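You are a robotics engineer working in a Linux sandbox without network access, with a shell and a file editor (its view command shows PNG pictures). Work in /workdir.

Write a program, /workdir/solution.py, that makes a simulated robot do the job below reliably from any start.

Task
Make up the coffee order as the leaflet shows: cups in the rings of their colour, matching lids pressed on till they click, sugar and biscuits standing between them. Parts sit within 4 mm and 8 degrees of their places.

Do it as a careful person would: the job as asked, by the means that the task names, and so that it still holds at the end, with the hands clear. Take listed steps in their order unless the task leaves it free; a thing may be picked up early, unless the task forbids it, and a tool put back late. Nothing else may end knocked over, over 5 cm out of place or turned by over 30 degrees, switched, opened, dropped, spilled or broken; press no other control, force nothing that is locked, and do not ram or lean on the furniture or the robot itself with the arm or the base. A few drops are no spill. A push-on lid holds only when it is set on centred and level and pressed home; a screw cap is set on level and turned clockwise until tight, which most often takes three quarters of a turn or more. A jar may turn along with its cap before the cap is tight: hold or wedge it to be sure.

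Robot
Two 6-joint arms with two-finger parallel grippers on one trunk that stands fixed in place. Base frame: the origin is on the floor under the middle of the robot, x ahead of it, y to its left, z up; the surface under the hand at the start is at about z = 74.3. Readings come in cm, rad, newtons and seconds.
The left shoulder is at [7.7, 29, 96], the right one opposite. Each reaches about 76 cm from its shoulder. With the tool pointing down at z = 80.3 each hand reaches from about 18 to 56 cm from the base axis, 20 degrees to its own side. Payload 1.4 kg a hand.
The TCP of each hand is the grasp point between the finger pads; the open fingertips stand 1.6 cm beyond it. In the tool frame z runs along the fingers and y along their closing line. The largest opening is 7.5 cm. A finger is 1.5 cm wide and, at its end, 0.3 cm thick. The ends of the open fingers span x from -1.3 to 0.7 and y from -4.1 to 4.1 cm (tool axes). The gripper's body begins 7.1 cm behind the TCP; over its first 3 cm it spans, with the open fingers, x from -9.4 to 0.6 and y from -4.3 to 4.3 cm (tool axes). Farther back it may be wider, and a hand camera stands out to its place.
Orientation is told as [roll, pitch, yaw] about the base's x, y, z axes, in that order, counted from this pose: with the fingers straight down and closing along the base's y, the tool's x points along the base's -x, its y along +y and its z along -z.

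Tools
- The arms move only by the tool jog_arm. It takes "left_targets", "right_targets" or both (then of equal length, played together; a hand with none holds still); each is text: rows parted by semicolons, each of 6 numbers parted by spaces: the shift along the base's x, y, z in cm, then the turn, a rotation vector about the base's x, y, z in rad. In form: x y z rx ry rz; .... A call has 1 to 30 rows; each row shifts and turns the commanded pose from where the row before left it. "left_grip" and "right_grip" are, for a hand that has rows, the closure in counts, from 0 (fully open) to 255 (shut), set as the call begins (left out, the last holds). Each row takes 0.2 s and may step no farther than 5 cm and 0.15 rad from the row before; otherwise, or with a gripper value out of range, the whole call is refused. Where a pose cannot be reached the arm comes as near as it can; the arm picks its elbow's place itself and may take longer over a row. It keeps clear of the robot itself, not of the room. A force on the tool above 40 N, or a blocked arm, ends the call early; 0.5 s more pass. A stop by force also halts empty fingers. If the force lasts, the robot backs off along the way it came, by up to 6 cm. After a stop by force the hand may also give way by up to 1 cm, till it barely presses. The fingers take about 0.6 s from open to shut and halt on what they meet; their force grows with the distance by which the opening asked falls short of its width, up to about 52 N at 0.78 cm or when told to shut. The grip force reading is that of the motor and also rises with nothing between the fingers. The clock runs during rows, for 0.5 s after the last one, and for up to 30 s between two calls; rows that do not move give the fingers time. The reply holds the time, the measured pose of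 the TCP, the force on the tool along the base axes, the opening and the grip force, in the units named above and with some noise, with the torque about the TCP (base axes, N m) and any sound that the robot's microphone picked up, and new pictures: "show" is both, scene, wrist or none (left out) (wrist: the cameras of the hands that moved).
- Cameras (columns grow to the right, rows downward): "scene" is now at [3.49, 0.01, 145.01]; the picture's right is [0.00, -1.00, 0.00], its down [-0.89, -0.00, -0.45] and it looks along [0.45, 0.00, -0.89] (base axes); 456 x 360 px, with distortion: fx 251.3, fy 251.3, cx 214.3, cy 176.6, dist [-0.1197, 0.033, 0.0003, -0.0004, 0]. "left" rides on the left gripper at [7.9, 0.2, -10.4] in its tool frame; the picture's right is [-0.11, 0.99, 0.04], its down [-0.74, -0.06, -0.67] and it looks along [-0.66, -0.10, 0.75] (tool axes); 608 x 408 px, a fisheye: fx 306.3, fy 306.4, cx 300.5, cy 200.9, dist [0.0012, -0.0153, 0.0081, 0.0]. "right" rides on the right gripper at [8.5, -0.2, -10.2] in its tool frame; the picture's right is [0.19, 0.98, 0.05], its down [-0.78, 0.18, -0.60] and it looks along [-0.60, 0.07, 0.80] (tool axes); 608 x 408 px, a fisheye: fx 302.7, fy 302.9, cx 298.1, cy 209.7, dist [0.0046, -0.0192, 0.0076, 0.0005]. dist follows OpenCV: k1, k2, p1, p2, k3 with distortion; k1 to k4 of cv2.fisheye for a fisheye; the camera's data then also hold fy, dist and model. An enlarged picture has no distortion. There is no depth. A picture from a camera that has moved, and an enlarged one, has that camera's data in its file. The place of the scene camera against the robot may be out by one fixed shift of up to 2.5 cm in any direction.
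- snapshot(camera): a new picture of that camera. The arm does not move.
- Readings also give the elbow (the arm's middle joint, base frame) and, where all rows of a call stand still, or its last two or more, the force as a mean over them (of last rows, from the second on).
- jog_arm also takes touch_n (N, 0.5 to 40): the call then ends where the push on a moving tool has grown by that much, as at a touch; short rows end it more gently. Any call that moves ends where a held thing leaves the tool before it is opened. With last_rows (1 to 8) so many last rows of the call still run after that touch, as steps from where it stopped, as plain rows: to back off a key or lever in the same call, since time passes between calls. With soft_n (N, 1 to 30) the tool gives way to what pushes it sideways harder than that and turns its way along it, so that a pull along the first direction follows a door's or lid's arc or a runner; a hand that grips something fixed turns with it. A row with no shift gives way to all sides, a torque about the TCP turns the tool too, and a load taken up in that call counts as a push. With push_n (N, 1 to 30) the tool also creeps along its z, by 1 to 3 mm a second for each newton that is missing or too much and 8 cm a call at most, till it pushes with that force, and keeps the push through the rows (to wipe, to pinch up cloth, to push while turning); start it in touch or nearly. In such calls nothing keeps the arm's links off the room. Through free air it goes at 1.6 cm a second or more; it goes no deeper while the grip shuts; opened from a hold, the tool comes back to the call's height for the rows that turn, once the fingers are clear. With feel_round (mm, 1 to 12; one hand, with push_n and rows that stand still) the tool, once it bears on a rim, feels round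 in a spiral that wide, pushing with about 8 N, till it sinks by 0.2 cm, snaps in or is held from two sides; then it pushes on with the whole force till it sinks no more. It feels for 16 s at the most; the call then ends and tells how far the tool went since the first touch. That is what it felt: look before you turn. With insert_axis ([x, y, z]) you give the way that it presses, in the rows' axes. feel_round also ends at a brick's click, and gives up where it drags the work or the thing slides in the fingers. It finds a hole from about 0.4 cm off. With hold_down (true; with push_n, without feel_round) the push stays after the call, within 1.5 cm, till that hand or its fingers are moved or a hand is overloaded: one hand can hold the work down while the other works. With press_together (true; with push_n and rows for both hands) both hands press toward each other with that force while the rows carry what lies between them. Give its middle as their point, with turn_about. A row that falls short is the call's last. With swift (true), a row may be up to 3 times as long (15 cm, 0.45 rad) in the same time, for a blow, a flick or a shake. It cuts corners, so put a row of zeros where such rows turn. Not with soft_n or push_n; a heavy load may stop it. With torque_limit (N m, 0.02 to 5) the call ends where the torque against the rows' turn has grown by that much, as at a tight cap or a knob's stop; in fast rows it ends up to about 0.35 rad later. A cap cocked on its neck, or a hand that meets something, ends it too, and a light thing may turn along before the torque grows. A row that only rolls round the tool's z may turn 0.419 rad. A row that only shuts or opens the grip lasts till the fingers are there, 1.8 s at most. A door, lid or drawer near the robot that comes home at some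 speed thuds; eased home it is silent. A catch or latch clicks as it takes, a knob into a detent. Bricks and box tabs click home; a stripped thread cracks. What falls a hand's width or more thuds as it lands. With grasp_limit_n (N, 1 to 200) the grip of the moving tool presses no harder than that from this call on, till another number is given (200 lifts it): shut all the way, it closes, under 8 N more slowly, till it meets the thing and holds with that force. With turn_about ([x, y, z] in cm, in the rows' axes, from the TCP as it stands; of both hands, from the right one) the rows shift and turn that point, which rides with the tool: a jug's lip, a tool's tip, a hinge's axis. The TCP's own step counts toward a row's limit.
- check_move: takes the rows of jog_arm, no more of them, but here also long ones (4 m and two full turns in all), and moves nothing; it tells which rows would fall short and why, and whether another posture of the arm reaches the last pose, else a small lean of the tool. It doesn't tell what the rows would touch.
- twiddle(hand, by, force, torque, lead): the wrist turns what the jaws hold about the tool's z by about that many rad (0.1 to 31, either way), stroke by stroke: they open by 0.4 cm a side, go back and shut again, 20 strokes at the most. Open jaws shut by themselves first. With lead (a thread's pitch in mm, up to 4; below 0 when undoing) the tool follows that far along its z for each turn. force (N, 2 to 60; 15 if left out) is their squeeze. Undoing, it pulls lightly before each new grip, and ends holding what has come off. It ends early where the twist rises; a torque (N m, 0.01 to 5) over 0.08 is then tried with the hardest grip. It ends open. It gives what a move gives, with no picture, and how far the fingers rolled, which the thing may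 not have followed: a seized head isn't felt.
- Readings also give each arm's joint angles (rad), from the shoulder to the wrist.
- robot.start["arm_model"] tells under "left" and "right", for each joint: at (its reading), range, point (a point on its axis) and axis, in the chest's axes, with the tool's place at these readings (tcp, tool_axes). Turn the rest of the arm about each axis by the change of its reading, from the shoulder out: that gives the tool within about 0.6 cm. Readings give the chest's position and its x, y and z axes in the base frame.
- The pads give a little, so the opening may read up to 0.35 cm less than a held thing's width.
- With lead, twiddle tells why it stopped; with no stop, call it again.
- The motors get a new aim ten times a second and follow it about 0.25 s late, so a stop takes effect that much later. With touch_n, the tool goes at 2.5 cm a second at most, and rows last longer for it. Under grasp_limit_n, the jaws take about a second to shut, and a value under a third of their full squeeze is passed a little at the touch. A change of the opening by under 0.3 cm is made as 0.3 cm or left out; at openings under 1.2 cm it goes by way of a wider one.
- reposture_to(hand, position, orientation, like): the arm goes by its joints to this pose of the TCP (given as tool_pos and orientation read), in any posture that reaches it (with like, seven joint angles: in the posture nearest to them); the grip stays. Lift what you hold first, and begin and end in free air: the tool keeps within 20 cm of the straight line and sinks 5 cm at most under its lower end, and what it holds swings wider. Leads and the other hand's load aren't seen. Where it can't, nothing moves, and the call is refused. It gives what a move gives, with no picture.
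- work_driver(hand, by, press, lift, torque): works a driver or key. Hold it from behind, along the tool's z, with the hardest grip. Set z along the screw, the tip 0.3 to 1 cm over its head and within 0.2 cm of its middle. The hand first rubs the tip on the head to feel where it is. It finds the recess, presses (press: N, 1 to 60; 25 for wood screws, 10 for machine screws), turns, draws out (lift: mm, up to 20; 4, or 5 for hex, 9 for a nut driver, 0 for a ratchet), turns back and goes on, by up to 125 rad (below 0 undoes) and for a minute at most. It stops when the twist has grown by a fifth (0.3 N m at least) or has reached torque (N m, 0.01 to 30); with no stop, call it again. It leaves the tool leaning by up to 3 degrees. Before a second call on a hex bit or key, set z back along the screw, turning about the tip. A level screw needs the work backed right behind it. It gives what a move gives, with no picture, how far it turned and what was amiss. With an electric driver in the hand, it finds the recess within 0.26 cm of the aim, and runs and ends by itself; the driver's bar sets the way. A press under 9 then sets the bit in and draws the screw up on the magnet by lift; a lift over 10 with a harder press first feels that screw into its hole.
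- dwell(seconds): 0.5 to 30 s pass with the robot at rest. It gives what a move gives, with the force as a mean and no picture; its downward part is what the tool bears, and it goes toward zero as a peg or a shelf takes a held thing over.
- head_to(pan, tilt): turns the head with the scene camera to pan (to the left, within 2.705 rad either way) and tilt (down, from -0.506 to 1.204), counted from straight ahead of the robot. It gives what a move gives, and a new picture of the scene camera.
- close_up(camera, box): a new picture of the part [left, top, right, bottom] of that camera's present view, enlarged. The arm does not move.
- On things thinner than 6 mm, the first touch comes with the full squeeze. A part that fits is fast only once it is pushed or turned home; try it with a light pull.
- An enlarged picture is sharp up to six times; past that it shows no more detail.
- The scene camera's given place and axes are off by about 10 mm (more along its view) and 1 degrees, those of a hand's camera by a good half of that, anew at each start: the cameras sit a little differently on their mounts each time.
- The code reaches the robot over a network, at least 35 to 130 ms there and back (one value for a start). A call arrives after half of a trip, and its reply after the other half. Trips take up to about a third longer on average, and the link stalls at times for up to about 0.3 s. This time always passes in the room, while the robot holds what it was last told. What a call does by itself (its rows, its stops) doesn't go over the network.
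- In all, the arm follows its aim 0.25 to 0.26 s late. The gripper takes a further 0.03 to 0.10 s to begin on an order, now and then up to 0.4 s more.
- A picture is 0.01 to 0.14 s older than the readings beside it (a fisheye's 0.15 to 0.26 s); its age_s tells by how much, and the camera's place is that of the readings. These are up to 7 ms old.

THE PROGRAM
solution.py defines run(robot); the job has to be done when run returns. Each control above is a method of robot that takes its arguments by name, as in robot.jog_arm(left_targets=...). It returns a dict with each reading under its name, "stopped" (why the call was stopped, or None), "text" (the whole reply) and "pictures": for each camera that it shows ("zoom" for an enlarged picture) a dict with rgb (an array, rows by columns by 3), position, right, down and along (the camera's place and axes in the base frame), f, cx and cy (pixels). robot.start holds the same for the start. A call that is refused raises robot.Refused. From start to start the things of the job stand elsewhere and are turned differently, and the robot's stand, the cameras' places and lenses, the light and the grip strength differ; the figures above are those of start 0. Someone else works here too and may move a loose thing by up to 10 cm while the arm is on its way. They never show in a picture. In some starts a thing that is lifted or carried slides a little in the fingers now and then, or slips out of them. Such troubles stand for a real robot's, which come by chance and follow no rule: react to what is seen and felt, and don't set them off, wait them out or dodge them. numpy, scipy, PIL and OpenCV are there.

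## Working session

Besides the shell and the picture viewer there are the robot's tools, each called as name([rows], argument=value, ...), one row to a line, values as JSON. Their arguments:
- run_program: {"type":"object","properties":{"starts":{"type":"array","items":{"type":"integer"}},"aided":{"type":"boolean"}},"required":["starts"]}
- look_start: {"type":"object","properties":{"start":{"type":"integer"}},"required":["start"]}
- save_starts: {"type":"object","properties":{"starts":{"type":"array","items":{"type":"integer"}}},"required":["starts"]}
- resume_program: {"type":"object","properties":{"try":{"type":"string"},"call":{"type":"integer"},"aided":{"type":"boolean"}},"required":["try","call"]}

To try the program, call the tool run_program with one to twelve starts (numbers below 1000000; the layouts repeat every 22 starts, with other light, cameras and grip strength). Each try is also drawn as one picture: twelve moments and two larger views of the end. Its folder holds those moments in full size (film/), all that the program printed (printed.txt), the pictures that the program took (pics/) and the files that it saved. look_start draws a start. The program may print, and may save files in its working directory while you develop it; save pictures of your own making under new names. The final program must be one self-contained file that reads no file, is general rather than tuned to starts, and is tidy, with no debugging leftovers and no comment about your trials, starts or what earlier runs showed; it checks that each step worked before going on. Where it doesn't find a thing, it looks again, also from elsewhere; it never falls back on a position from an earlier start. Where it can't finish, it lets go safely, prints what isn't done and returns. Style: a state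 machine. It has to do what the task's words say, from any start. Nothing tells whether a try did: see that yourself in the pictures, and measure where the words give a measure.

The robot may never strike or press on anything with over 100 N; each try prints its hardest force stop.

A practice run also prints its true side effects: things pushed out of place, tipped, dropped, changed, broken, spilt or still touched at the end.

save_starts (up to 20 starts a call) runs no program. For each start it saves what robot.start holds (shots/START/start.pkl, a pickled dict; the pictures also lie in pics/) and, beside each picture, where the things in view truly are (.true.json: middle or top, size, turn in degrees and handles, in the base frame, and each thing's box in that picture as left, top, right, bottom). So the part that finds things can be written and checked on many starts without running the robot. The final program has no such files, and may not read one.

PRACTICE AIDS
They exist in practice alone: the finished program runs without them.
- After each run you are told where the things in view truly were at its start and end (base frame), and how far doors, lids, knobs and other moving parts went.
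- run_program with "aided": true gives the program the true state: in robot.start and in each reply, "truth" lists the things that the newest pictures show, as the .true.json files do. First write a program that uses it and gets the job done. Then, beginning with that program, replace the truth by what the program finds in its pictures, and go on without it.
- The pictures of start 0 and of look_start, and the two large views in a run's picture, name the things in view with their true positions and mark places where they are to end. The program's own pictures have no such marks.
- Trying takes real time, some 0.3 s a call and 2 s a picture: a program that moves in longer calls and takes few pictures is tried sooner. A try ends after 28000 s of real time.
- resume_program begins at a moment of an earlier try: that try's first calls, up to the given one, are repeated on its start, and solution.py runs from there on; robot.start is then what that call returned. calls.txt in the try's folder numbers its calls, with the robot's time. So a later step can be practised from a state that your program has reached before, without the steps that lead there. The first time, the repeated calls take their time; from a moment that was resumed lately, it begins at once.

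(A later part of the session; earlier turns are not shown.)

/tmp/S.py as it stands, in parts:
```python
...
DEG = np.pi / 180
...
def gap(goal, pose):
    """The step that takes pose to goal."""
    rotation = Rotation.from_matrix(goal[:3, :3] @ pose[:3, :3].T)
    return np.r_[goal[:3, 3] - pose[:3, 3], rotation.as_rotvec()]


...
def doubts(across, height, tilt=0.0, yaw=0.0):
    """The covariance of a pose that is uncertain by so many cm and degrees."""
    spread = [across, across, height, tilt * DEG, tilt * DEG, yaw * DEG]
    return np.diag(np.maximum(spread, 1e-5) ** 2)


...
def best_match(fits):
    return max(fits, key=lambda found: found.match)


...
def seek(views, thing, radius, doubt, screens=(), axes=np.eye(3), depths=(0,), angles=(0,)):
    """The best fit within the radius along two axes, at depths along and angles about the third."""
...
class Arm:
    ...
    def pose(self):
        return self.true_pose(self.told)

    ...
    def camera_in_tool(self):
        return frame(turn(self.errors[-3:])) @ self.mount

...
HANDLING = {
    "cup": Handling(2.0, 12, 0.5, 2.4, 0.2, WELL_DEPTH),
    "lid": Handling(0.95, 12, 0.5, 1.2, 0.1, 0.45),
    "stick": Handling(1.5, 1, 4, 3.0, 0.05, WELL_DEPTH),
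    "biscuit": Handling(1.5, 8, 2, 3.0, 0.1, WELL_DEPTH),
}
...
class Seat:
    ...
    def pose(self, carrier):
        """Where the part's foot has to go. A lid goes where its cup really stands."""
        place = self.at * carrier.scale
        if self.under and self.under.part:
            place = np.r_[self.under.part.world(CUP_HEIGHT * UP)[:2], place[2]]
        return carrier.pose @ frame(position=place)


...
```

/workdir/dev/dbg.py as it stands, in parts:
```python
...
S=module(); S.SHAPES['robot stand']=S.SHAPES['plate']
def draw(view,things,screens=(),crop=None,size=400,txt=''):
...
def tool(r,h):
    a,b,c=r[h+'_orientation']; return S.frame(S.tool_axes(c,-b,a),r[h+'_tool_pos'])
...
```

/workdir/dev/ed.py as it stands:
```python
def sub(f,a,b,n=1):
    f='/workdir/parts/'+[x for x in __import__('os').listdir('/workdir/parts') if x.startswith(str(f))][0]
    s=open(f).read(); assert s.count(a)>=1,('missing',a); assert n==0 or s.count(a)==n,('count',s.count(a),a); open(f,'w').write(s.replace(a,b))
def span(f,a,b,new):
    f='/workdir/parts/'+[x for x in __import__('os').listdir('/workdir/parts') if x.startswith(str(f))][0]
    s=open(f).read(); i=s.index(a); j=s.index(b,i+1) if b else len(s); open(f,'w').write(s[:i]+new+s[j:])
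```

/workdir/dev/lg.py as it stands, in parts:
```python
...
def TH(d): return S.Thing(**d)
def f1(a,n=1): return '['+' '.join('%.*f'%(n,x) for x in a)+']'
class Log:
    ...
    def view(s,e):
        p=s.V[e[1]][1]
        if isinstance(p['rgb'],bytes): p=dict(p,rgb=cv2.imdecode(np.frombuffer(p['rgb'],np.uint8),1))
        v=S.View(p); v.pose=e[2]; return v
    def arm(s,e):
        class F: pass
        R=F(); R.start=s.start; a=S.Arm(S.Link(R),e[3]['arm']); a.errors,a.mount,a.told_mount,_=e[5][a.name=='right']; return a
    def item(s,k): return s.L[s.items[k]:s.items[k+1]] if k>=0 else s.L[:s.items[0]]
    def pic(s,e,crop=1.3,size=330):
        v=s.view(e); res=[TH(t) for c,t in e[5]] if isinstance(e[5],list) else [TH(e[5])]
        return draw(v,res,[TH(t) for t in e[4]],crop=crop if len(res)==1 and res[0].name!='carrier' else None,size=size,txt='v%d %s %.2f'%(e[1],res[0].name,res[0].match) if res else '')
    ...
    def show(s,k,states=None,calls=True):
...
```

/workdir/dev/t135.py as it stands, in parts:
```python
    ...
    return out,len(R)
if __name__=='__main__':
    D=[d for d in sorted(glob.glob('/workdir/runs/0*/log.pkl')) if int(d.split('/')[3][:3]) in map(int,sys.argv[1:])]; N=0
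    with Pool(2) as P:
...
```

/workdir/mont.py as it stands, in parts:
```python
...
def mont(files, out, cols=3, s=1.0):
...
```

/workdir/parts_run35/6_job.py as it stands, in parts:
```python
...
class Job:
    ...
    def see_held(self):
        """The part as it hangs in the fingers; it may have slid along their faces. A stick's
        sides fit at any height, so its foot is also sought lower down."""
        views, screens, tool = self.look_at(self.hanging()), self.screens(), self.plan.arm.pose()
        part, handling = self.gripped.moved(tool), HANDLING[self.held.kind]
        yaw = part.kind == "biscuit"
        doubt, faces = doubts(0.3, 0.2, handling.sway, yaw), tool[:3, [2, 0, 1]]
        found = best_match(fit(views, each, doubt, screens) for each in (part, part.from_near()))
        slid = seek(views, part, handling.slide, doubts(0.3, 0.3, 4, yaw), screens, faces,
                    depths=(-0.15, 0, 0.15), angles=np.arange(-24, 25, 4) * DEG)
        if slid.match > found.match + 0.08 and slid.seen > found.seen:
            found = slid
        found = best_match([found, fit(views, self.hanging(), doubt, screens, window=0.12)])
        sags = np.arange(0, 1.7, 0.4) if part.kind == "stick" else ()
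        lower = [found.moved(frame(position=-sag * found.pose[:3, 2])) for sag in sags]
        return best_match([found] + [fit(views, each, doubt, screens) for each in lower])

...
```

```bash
cd /workdir/dev && export OMP_NUM_THREADS=1 && python3 - <<'E' | cut -c1-170
from lg import *
g=Log('35:450'); g.show(6,states=['measure','insert','release']); g.show(7); g.show(8,states=['insert'])
E
```

```text
#6 call 316 black lid left merit 2.0 lean 20 at [43.0 34.7] hd 5 -> [26.4 -7.3] hd -61
-- measure
     v119 black lid m0.41 n19 d[0.16 -0.77 -0.60] r[0.1 0.1 0.0] at [26.91 -8.38 8.70]
     v119 black lid m0.41 n19 d[0.16 -0.77 -0.60] r[0.1 0.1 0.0] at [26.91 -8.38 8.70]
     v119 black lid m0.77 n37 d[0.38 -1.02 -1.11] r[4.2 -1.0 0.1] at [27.13 -8.64 8.18]
     v119 black lid m0.28 n13 d[0.07 0.07 0.14] r[-0.1 -0.0 -0.0] at [26.80 -7.52 9.31]
-- insert
340 [0.03 -0.09 -0.52]  -> [26.21 -6.15 9.41] F [0 -1 0] w4.88 g8  
341 [-0.00 -0.00 -0.19]  -> [26.21 -6.13 9.22] F [1 -0 1] w4.88 g8  
342 [-0.31 1.03 -1.25]  -> [26.17 -6.01 9.04] F [-0 1 4] w4.86 g8  
343 [-0.67 1.36 -1.42]  -> [26.17 -5.97 8.87] F [0 0 9] w4.88 g9  
344 [-0.54 1.16 -1.23]  -> [26.26 -5.91 8.60] F [-3 3 13] w4.92 g11  
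345 [-1.12 1.59 -1.29]  -> [26.13 -5.87 8.35] F [-1 0 18] w4.97 g14  
346 [-0.55 0.72 -0.79]  -> [25.99 -5.84 8.19] F [-1 2 22] w5.00 g15  
347 [-0.59 1.13 -0.92]  -> [25.89 -5.55 7.91] F [-0 0 24] w5.00 g16  
348 [-0.42 0.76 -0.83]  -> [25.91 -5.39 7.54] F [-2 1 27] w5.00 g15  
349 [-0.89 1.29 -1.16]  -> [25.91 -5.39 7.39] F [0 2 35] w5.04 g12  
350 [4.57 -8.21 7.35]  -> [26.27 -6.06 8.39] F [-1 1 3] w5.04 g12  
351 [0.17 0.36 4.27]  -> [25.69 -4.81 11.26] F [1 0 -1] w5.04 g12  
352 [0.01 0.01 1.44]  -> [25.67 -4.83 12.87] F [-0 0 -1] w5.04 g12  
-- measure
     v124 black lid m0.38 n18 d[0.07 0.26 0.47] r[-0.3 -0.1 0.0] at [25.73 -4.80 11.01]
     v124 black lid m0.38 n18 d[0.07 0.26 0.47] r[-0.3 -0.1 0.0] at [25.73 -4.80 11.01]
     v124 black lid m0.79 n33 d[0.49 -1.22 -0.37] r[-0.3 -4.2 0.0] at [26.15 -6.27 10.16]
     v124 black lid m0.17 n8 d[-0.09 0.03 0.10] r[0.1 -0.0 -0.0] at [25.90 -6.02 9.48]
-- insert
364 [-0.11 0.08 -0.59]  -> [26.28 -6.08 8.65] F [0 -1 0] w5.04 g12  
365 [-0.00 -0.00 -0.15]  -> [26.26 -6.12 8.56] F [-1 1 1] w5.04 g12  
366 [-0.81 1.39 -1.40]  -> [26.25 -5.98 8.42] F [1 0 5] w5.04 g12  
367 [-0.26 0.93 -1.15]  -> [26.38 -5.84 8.32] F [-1 1 9] w5.04 g12  
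368 [-0.66 1.12 -1.26]  -> [26.36 -5.81 8.26] F [-1 1 14] w5.04 g12  
369 [-0.50 0.74 -0.76]  -> [26.32 -5.82 8.20] F [-1 2 18] w5.04 g11  
370 [-0.56 0.98 -0.82]  -> [26.32 -5.70 8.11] F [-1 0 21] w5.04 g12  
371 [-0.42 0.63 -0.71]  -> [26.23 -5.53 7.96] F [-0 3 26] w5.04 g11  
372 [-0.43 1.17 -0.84]  -> [26.14 -5.22 7.50] F [-1 1 26] w5.04 g12  
373 [-0.64 1.11 -1.18]  -> [26.12 -5.13 7.40] F [-1 2 34] w5.04 g12  
374 [3.87 -6.92 7.36]  -> [26.23 -5.66 8.33] F [-0 1 3] w5.04 g12  
375 [0.04 0.29 3.75]  -> [25.74 -4.71 10.75] F [0 -0 0] w5.04 g12  
376 [0.01 0.01 1.34]  -> [25.79 -4.73 12.08] F [0 -0 0] w5.04 g12  
-- measure
     v130 black lid m0.28 n13 d[0.13 -0.05 0.05] r[-0.0 0.0 0.0] at [40.09 29.84 10.00]
     v130 black lid m0.28 n13 d[0.13 -0.05 0.05] r[-0.0 0.0 0.0] at [40.09 29.84 10.00]
     v130 black lid m0.73 n32 d[0.63 -0.02 -0.32] r[-0.3 -13.5 -0.1] at [40.59 29.87 9.62]
     v130 black lid m0.51 n22 d[0.01 0.01 -0.14] r[0.0 -0.0 0.0] at [41.28 29.73 9.49]
-- insert
385 [0.02 0.38 -0.55]  -> [39.66 30.12 2.62] F [0 -1 -0] w5.05 g12  
-- release
386 [-0.12 0.08 0.19]  -> [39.51 30.11 2.55] F [2 -0 0] w5.05 g12  
387 [0.00 0.00 0.00] {'grip': 51} -> [39.51 30.15 2.55] F [1 -1 0] w6.05 g0  
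388 [0.32 0.01 5.25]  -> [39.66 30.15 7.39] F [-1 -1 -0] w6.05 g0  
389 [0.03 0.00 6.62]  -> [39.73 30.17 14.09] F [-0 -0 -1] w6.05 g0  
#7 call 393 black lid left merit 2.0 lean 20 at [39.3 30.0] hd 1 -> [35.0 -8.3] hd -49
-- approach
394 [19.54 -17.47 -11.76] {'grip': 51} -> [39.00 30.04 13.85] F [-2 -0 -1] w5.95 g0  
395 [-0.03 -0.00 -6.83]  -> [39.42 29.98 7.12] F [0 -0 1] w5.95 g0  
     v134 black lid m0.13 n7 d[0.32 -1.64 -0.01] r[0.0 -0.0 -0.0] at [39.89 28.35 -0.01]
-- back_off
397 [0.00 0.00 0.00] {'grip': 29} -> [39.35 30.01 7.05] F [1 1 0] w6.65 g0  
398 [0.20 0.01 7.37]  -> [39.30 30.02 14.02] F [1 -0 -2] w6.65 g0  
#8 call 402 black lid left merit 2.0 lean 20 at [39.3 22.5] hd -17 -> [35.0 -8.3] hd -49
-- insert
426 [0.01 0.04 -0.66]  -> [35.29 -8.40 8.82] F [0 -1 2] w5.00 g10  
427 [-0.02 -0.02 -0.44]  -> [35.27 -8.47 8.74] F [1 -0 2] w5.00 g10  
428 [-0.02 -0.01 -0.36]  -> [35.32 -8.48 8.50] F [-0 -0 4] w5.00 g10  
429 [-0.01 -0.01 -0.15]  -> [35.33 -8.50 8.50] F [-1 -0 5] w5.00 g10  
430 [-0.01 -0.01 -0.15]  -> [35.37 -8.52 8.47] F [0 -0 6] w5.00 g10  
431 [-0.01 -0.01 -0.15]  -> [35.37 -8.56 8.46] F [-0 1 6] w5.00 g9  
432 [-0.01 -0.01 -0.15]  -> [35.36 -8.61 8.46] F [-1 1 6] w5.00 g10  
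433 [-0.64 0.90 -1.09]  -> [35.44 -8.54 8.39] F [-1 1 9] w5.00 g9  
434 [-0.73 0.75 -1.06]  -> [35.29 -8.65 8.33] F [-3 5 10] w5.00 g10  
435 [-1.24 1.44 -1.54]  -> [35.28 -8.61 8.21] F [-1 1 14] w5.00 g10  
436 [-0.70 1.03 -1.23]  -> [35.29 -8.48 7.99] F [-1 2 18] w5.03 g11  {'heard': 'snap'}
```

```bash
cd /workdir/dev && export OMP_NUM_THREADS=1 && python3 - <<'E' | cut -c1-170
from lg import *
g=Log('35:450'); g.show(6,states=['grasp','carry'])
E=[e for e in g.item(6) if e[0]=='seek' and e[1] in(118,119,124,130)]
mont([g.pic(e,crop=1.5,size=450) for e in E],'/workdir/v/a.png',2)
E
```

```text
#6 call 316 black lid left merit 2.0 lean 20 at [43.0 34.7] hd 5 -> [26.4 -7.3] hd -61
-- grasp
325 [-0.01 0.01 -1.00]  -> [43.09 34.68 2.36] F [-1 -0 0] w6.06 g0  
326 [0.00 0.00 0.00] {'grasp_limit_n': 12, 'grip': 255} -> [43.25 34.76 2.46] F [-1 -2 1] w5.05 g8  
327 [0.24 0.02 2.85]  -> [43.03 34.72 4.59] F [1 0 -1] w5.05 g9  
328 [0.04 -0.03 6.74]  -> [42.98 34.67 11.40] F [0 1 -1] w5.05 g9  
     v118 black lid m1.00 n47 d[-0.04 -0.01 -0.13] r[0.0 0.0 -0.0] at [43.25 34.67 8.94]
     v118 black lid m1.00 n47 d[-0.04 -0.01 -0.13] r[0.0 0.0 -0.0] at [43.25 34.67 8.94]
     v118 black lid m1.00 n48 d[-0.05 -0.01 -0.11] r[-0.0 0.2 -0.0] at [43.23 34.67 8.95]
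     v118 black lid m1.00 n47 d[-0.04 -0.01 -0.13] r[-0.0 0.0 -0.0] at [43.25 34.67 8.94]
-- carry
330 [-16.29 -41.84 -0.07]  -> [26.57 -7.32 11.60] F [-0 1 -1] w4.88 g9  
-- carry
377 [13.68 34.61 -0.47]  -> [39.64 29.89 12.29] F [-1 -1 0] w5.04 g12  
```

View /workdir/v/a.png

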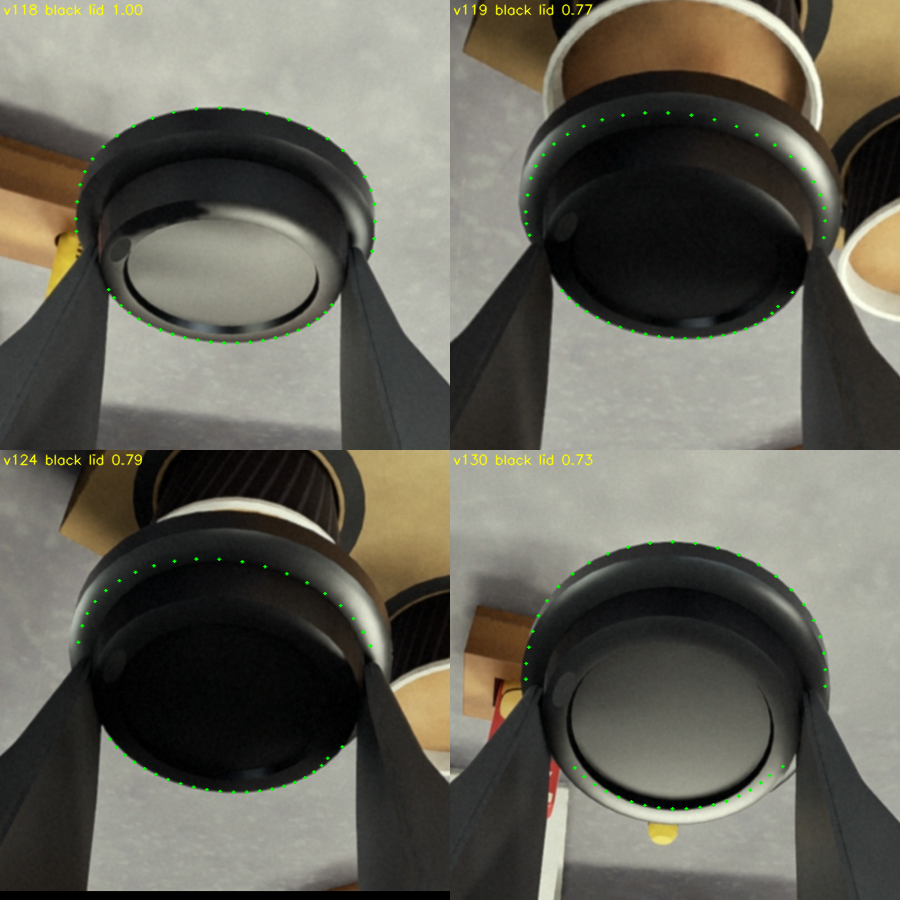

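```bash
cd /workdir/dev && export OMP_NUM_THREADS=1 && cat > t136.py <<'E'
from lg import *
g=Log('35:450'); I=g.item(6); a=g.arm(I[0]); ims=[]
for e in I:
    if e[0]=='seek' and e[1] in(119,124,130):
        v=g.view(e); part=TH(e[3]); sc=[TH(t) for t in e[4]]; tool=v.pose@S.inv(a.camera_in_tool()); faces=tool[:3,[2,0,1]]
        R=[]
        for ang in range(-40,41,4):
            f=S.seek(v,part,1.6,S.doubts(.3,.3,4,0),sc,faces,depths=(-.15,0,.15),angles=[ang*S.DEG]); R.append((f.match,ang,f))
        R.sort(key=lambda r:-r[0])
        for m,ang,f in R[:4]:
            d=S.gap(f.pose,part.pose); print(e[1],ang,'m%.2f n%d'%(m,f.seen),f1(d[:3]@faces,2),f1(np.degrees(d[3:]@faces)))
        ims.append(draw(v,[R[0][2]],sc,crop=1.4,size=330))
mont(ims,'/workdir/v/a.png',3)
E
python3 t136.py
```

```text
119 -16 m0.93 n43 [0.73 0.09 -0.02] [0.2 -0.2 -3.6]
119 -12 m0.93 n43 [0.74 0.09 -0.02] [0.1 -0.2 -3.6]
119 -8 m0.93 n43 [0.70 0.11 -0.01] [0.1 -0.3 -3.2]
119 -4 m0.91 n43 [0.69 0.12 -0.01] [0.1 -0.3 -3.1]
124 -24 m0.89 n39 [0.12 -0.33 -0.02] [-0.5 0.1 -12.1]
124 -8 m0.86 n36 [0.77 -1.14 -0.18] [1.1 -3.4 -2.4]
124 -4 m0.81 n34 [0.78 -1.15 -0.17] [1.1 -3.4 -2.6]
124 0 m0.81 n34 [0.72 -1.11 -0.17] [1.1 -3.2 -2.0]
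130 -36 m0.88 n35 [0.13 -0.51 -0.01] [-0.3 0.6 -22.3]
130 -20 m0.74 n32 [0.57 -0.52 -0.03] [-0.2 0.3 -14.6]
130 -16 m0.74 n32 [0.55 -0.50 -0.02] [-0.1 0.2 -14.1]
130 -40 m0.72 n29 [0.18 -0.55 -0.01] [-0.1 0.3 -24.0]
```

View /workdir/v/a.png

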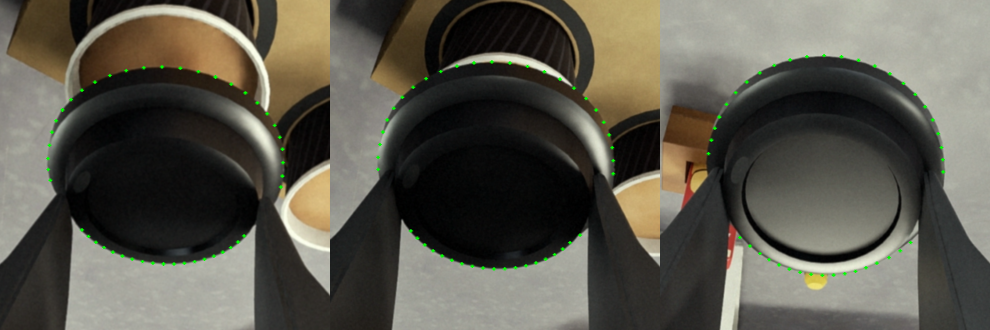

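```bash
cd /workdir/dev && export OMP_NUM_THREADS=1 && cat > t137.py <<'E'
from lg import *
from multiprocessing import Pool
import time
def one(d):
    r=d.split('/')[-2].replace('_start',':'); g=Log(r); out=[]; T=[]
    for k in range(len(g.items)-1):
        I=g.item(k); a=g.arm(I[0]); st=None
        for j,e in enumerate(I):
            if e[0]=='state': st=e[2]
            if e[0]=='seek' and st in('grasp','measure') and e[3]['name']!='carrier':
                vs=[g.view(e)]+[g.view((0,n,p)) for n,p in e[7]]; part=TH(e[3]); sc=[TH(t) for t in e[4]]
                faces=(vs[0].pose@S.inv(a.camera_in_tool()))[:3,[2,0,1]]
                found=S.best_match([TH(I[j-2][5]),TH(I[j-1][5])]); old=TH(e[5])
                if found.match>.92: continue
                t0=time.process_time()
                new=max((S.seek(vs,part,S.HANDLING[part.kind].slide,e[6],sc,faces,depths=(-.15,0,.15),angles=[ang*S.DEG]) for ang in range(-24,25,4)),key=S.worth); T.append(time.process_time()-t0)
                pick=lambda s:s if s.match>found.match+.08 and s.seen>found.seen else found
                o,n=pick(old),pick(new)
                if S.norm(o.position-n.position)>.12:
                    ds=lambda f:'m%.2f n%d %s r%.0f'%(f.match,f.seen,f1(S.gap(f.pose,part.pose)[:3]@faces),np.degrees(S.gap(f.pose,part.pose)[3:]@faces)[2])
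                    out.append('%s #%d v%d %s %s old %s new %s'%(r,k,e[1],st,part.name,ds(o),ds(n)))
    return out,T
if __name__=='__main__':
    D=[d for d in sorted(glob.glob('/workdir/runs/0*/log.pkl')) if int(d.split('/')[3][:3]) in map(int,sys.argv[1:])]; N=[]
    with Pool(2) as P:
        for o,n in P.imap(one,D):
            N+=n
            for x in o: print(x,flush=True)
    print('done',len(N),np.mean(N),np.max(N))
E
timeout 570 python3 t137.py 32 33 34 35
```

```text
032:312 #11 v264 grasp biscuit old m0.69 n56 [0.2 -0.4 0.0] r-7 new m0.94 n63 [-0.2 -0.2 -0.0] r0
032:313 #12 v289 measure biscuit old m0.66 n82 [0.4 0.1 0.1] r0 new m0.76 n84 [-0.5 -0.3 0.1] r-0
032:314 #11 v262 grasp biscuit old m0.75 n52 [0.2 -0.2 0.0] r8 new m0.87 n58 [-0.3 -0.0 0.0] r6
032:316 #10 v241 grasp biscuit old m0.58 n42 [0.1 -0.0 0.0] r-0 new m0.75 n60 [1.0 0.1 0.0] r-2
032:36 #9 v192 grasp held stick old m0.98 n41 [0.2 -0.1 -0.1] r-25 new m1.00 n43 [-0.1 -0.0 -0.1] r-20
032:38 #12 v355 measure biscuit old m0.54 n67 [-0.4 -0.1 -0.0] r-1 new m0.63 n78 [-0.2 -0.1 -0.0] r0
033:309 #11 v291 measure biscuit old m0.54 n68 [0.2 0.1 0.0] r-0 new m0.65 n74 [-0.4 -0.4 0.0] r-1
033:317 #6 v116 measure white lid old m0.80 n39 [0.4 -0.0 -0.0] r3 new m0.91 n43 [0.1 -0.0 -0.0] r-0
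033:320 #12 v913 grasp biscuit old m0.68 n55 [0.2 -0.4 -0.0] r-6 new m0.81 n59 [-0.3 -0.2 0.0] r0
033:325 #5 v106 grasp white lid old m0.79 n38 [0.4 -0.0 -0.0] r2 new m0.79 n37 [1.0 -0.8 0.3] r10
033:325 #8 v145 grasp held stick old m0.86 n37 [-0.1 -0.0 -0.0] r-1 new m1.00 n43 [-1.1 0.3 -0.0] r-2
034:326 #12 v266 grasp biscuit old m0.81 n59 [0.4 -0.7 0.1] r-8 new m0.94 n59 [-0.1 -0.4 0.0] r0
034:329 #9 v227 grasp held stick old m0.91 n40 [-0.1 -0.0 0.1] r-1 new m1.00 n44 [-0.8 0.1 0.2] r-3
034:442 #11 v391 grasp biscuit old m0.75 n57 [0.3 -0.6 -0.1] r-8 new m0.84 n54 [0.0 -0.4 -0.0] r1
034:443 #11 v369 grasp biscuit old m0.74 n58 [0.4 -0.0 -0.0] r-3 new m0.95 n71 [-0.4 -0.3 -0.0] r-0
034:444 #9 v193 grasp held stick old m0.86 n37 [-0.0 0.1 0.0] r-0 new m0.95 n42 [-0.1 0.2 0.0] r22
034:444 #10 v265 grasp biscuit old m0.69 n55 [0.3 -0.5 -0.1] r-7 new m0.85 n58 [-0.2 -0.3 -0.0] r0
034:452 #8 v156 grasp held stick old m0.91 n39 [-0.0 -0.0 0.0] r-1 new m1.00 n43 [-0.9 0.4 0.0] r12
034:452 #11 v418 grasp biscuit old m0.72 n55 [0.2 -0.2 0.0] r-2 new m0.82 n58 [-0.3 -0.3 0.0] r-0
035:443 #1 v47 measure black cup old m0.80 n52 [-0.3 -0.1 0.1] r-0 new m0.99 n67 [-0.2 -0.2 0.2] r-5
035:443 #11 v384 grasp biscuit old m0.77 n56 [0.3 0.0 -0.0] r11 new m0.95 n69 [-0.2 0.0 -0.0] r0
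035:447 #11 v330 grasp biscuit old m0.73 n55 [0.2 -0.5 -0.0] r-7 new m0.94 n63 [-0.2 -0.3 -0.0] r1
035:448 #5 v105 grasp white lid old m0.77 n37 [1.2 -1.3 0.3] r10 new m0.65 n30 [0.5 -0.3 0.0] r0
035:448 #7 v132 measure black lid old m0.73 n35 [0.1 0.0 -0.0] r0 new m0.83 n40 [0.2 -0.0 -0.0] r-1
035:448 #11 v318 grasp biscuit old m0.71 n55 [0.3 -0.5 0.0] r-7 new m0.80 n57 [-0.2 -0.2 0.0] r0
035:450 #6 v119 measure black lid old m0.77 n37 [1.4 -0.6 -0.2] r3 new m0.93 n43 [0.7 0.1 -0.0] r-4
035:450 #6 v124 measure black lid old m0.79 n33 [0.7 -1.1 -0.2] r-2 new m0.89 n39 [0.1 -0.3 -0.0] r-12
035:450 #9 v155 measure black lid old m0.76 n35 [0.4 -0.1 -0.0] r2 new m0.79 n37 [0.2 0.0 0.0] r3
035:453 #11 v209 grasp held stick old m1.00 n43 [1.0 0.4 0.2] r-2 new m1.00 n44 [0.7 0.5 0.1] r0
035:454 #11 v260 grasp biscuit old m0.84 n58 [-0.1 -0.2 0.0] r1 new m0.97 n68 [-0.3 -0.1 -0.0] r5
035:455 #3 v77 grasp black cup old m0.33 n21 [0.2 -0.0 -0.0] r0 new m0.54 n28 [-0.6 -0.0 0.1] r21
035:456 #11 v301 grasp biscuit old m0.71 n53 [0.1 -0.4 0.0] r-3 new m0.95 n69 [-0.3 -0.3 0.0] r0
035:460 #10 v281 grasp held stick old m1.00 n43 [-0.2 -0.0 -0.0] r-17 new m1.00 n44 [-0.5 0.1 -0.0] r-12
done 389 0.8823496526555263 1.6502768949999975
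```

```bash
cd /workdir/dev && export OMP_NUM_THREADS=1 && python3 - <<'E'
from ed import *
sub(6,'''        slid = seek(views, part, handling.slide, doubts(0.3, 0.3, 4, yaw), screens, faces,
                    depths=(-0.15, 0, 0.15), angles=np.arange(-24, 25, 4) * DEG)
        if slid.match > found.match + 0.08 and slid.seen > found.seen:
            found = slid
''','''        slid = [seek(views, part, handling.slide, doubts(0.3, 0.3, 4, yaw), screens, faces,
                     depths=(-0.15, 0, 0.15), angles=[angle * DEG]) for angle in range(-24, 25, 4)]
        better = [each for each in slid if norm(each.position - part.position) < handling.slide
                  and each.match > found.match + 0.08 and each.seen > found.seen]
        found = max(better, key=worth, default=found)
''')
s=open('t137.py').read()
s=s.replace("new=max((S.seek(","new=list((S.seek(").replace("range(-24,25,4)),key=S.worth); T","range(-24,25,4))); T")
s=s.replace("o,n=pick(old),pick(new)","o,n=pick(old),max([x for x in new if pick(x) is x and S.norm(x.position-part.position)<S.HANDLING[part.kind].slide],key=S.worth,default=found)")
s=s.replace("if found.match>.92: continue","if found.match>.92 or (st=='grasp' and part.kind in S.SLIM): continue")
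open('t137.py','w').write(s)
E
timeout 570 python3 t137.py 25 32 33 34 35
```

```text
032:313 #12 v289 measure biscuit old m0.66 n82 [0.4 0.1 0.1] r0 new m0.76 n84 [-0.5 -0.3 0.1] r-0
032:38 #12 v355 measure biscuit old m0.54 n67 [-0.4 -0.1 -0.0] r-1 new m0.63 n78 [-0.2 -0.1 -0.0] r0
033:309 #11 v291 measure biscuit old m0.54 n68 [0.2 0.1 0.0] r-0 new m0.65 n74 [-0.4 -0.4 0.0] r-1
033:317 #6 v116 measure white lid old m0.80 n39 [0.4 -0.0 -0.0] r3 new m0.91 n43 [0.1 -0.0 -0.0] r-0
035:443 #1 v47 measure black cup old m0.80 n52 [-0.3 -0.1 0.1] r-0 new m0.99 n67 [-0.2 -0.2 0.2] r-5
035:448 #5 v105 grasp white lid old m0.77 n37 [1.2 -1.3 0.3] r10 new m0.65 n30 [0.5 -0.3 0.0] r0
035:448 #7 v132 measure black lid old m0.73 n35 [0.1 0.0 -0.0] r0 new m0.83 n40 [0.2 -0.0 -0.0] r-1
035:450 #6 v119 measure black lid old m0.77 n37 [1.4 -0.6 -0.2] r3 new m0.93 n43 [0.7 0.1 -0.0] r-4
035:450 #6 v124 measure black lid old m0.79 n33 [0.7 -1.1 -0.2] r-2 new m0.89 n39 [0.1 -0.3 -0.0] r-12
035:450 #9 v155 measure black lid old m0.76 n35 [0.4 -0.1 -0.0] r2 new m0.79 n37 [0.2 0.0 0.0] r3
035:455 #3 v77 grasp black cup old m0.33 n21 [0.2 -0.0 -0.0] r0 new m0.54 n28 [-0.6 -0.0 0.1] r21
done 313 0.9196228766070286 1.6589539240000022
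```

```bash
cd /workdir && grep -c "better = \[each" parts/6_job.py && ./mk.sh final && awk 'length>100' solution.py; grep -nE "print\(|open\(|pickle|truth|TODO|debug|DEBUG" solution.py; md5sum solution.py; cp solution.py dev/final_candidate.py
```

```text
1
2215 solution.py
NO ATTR mean
UNUSED INTER_LINEAR
UNUSED ZYZ
UNUSED MORPH_OPEN
UNUSED MORPH_CLOSE
1659:                print(f"{state.name} could not go on: {trouble}")
1663:        print("Not done: " + ", ".join(undone) if undone else "The order is made up.")
e25b306ea37016fadbdf410c21e037af  solution.py
```

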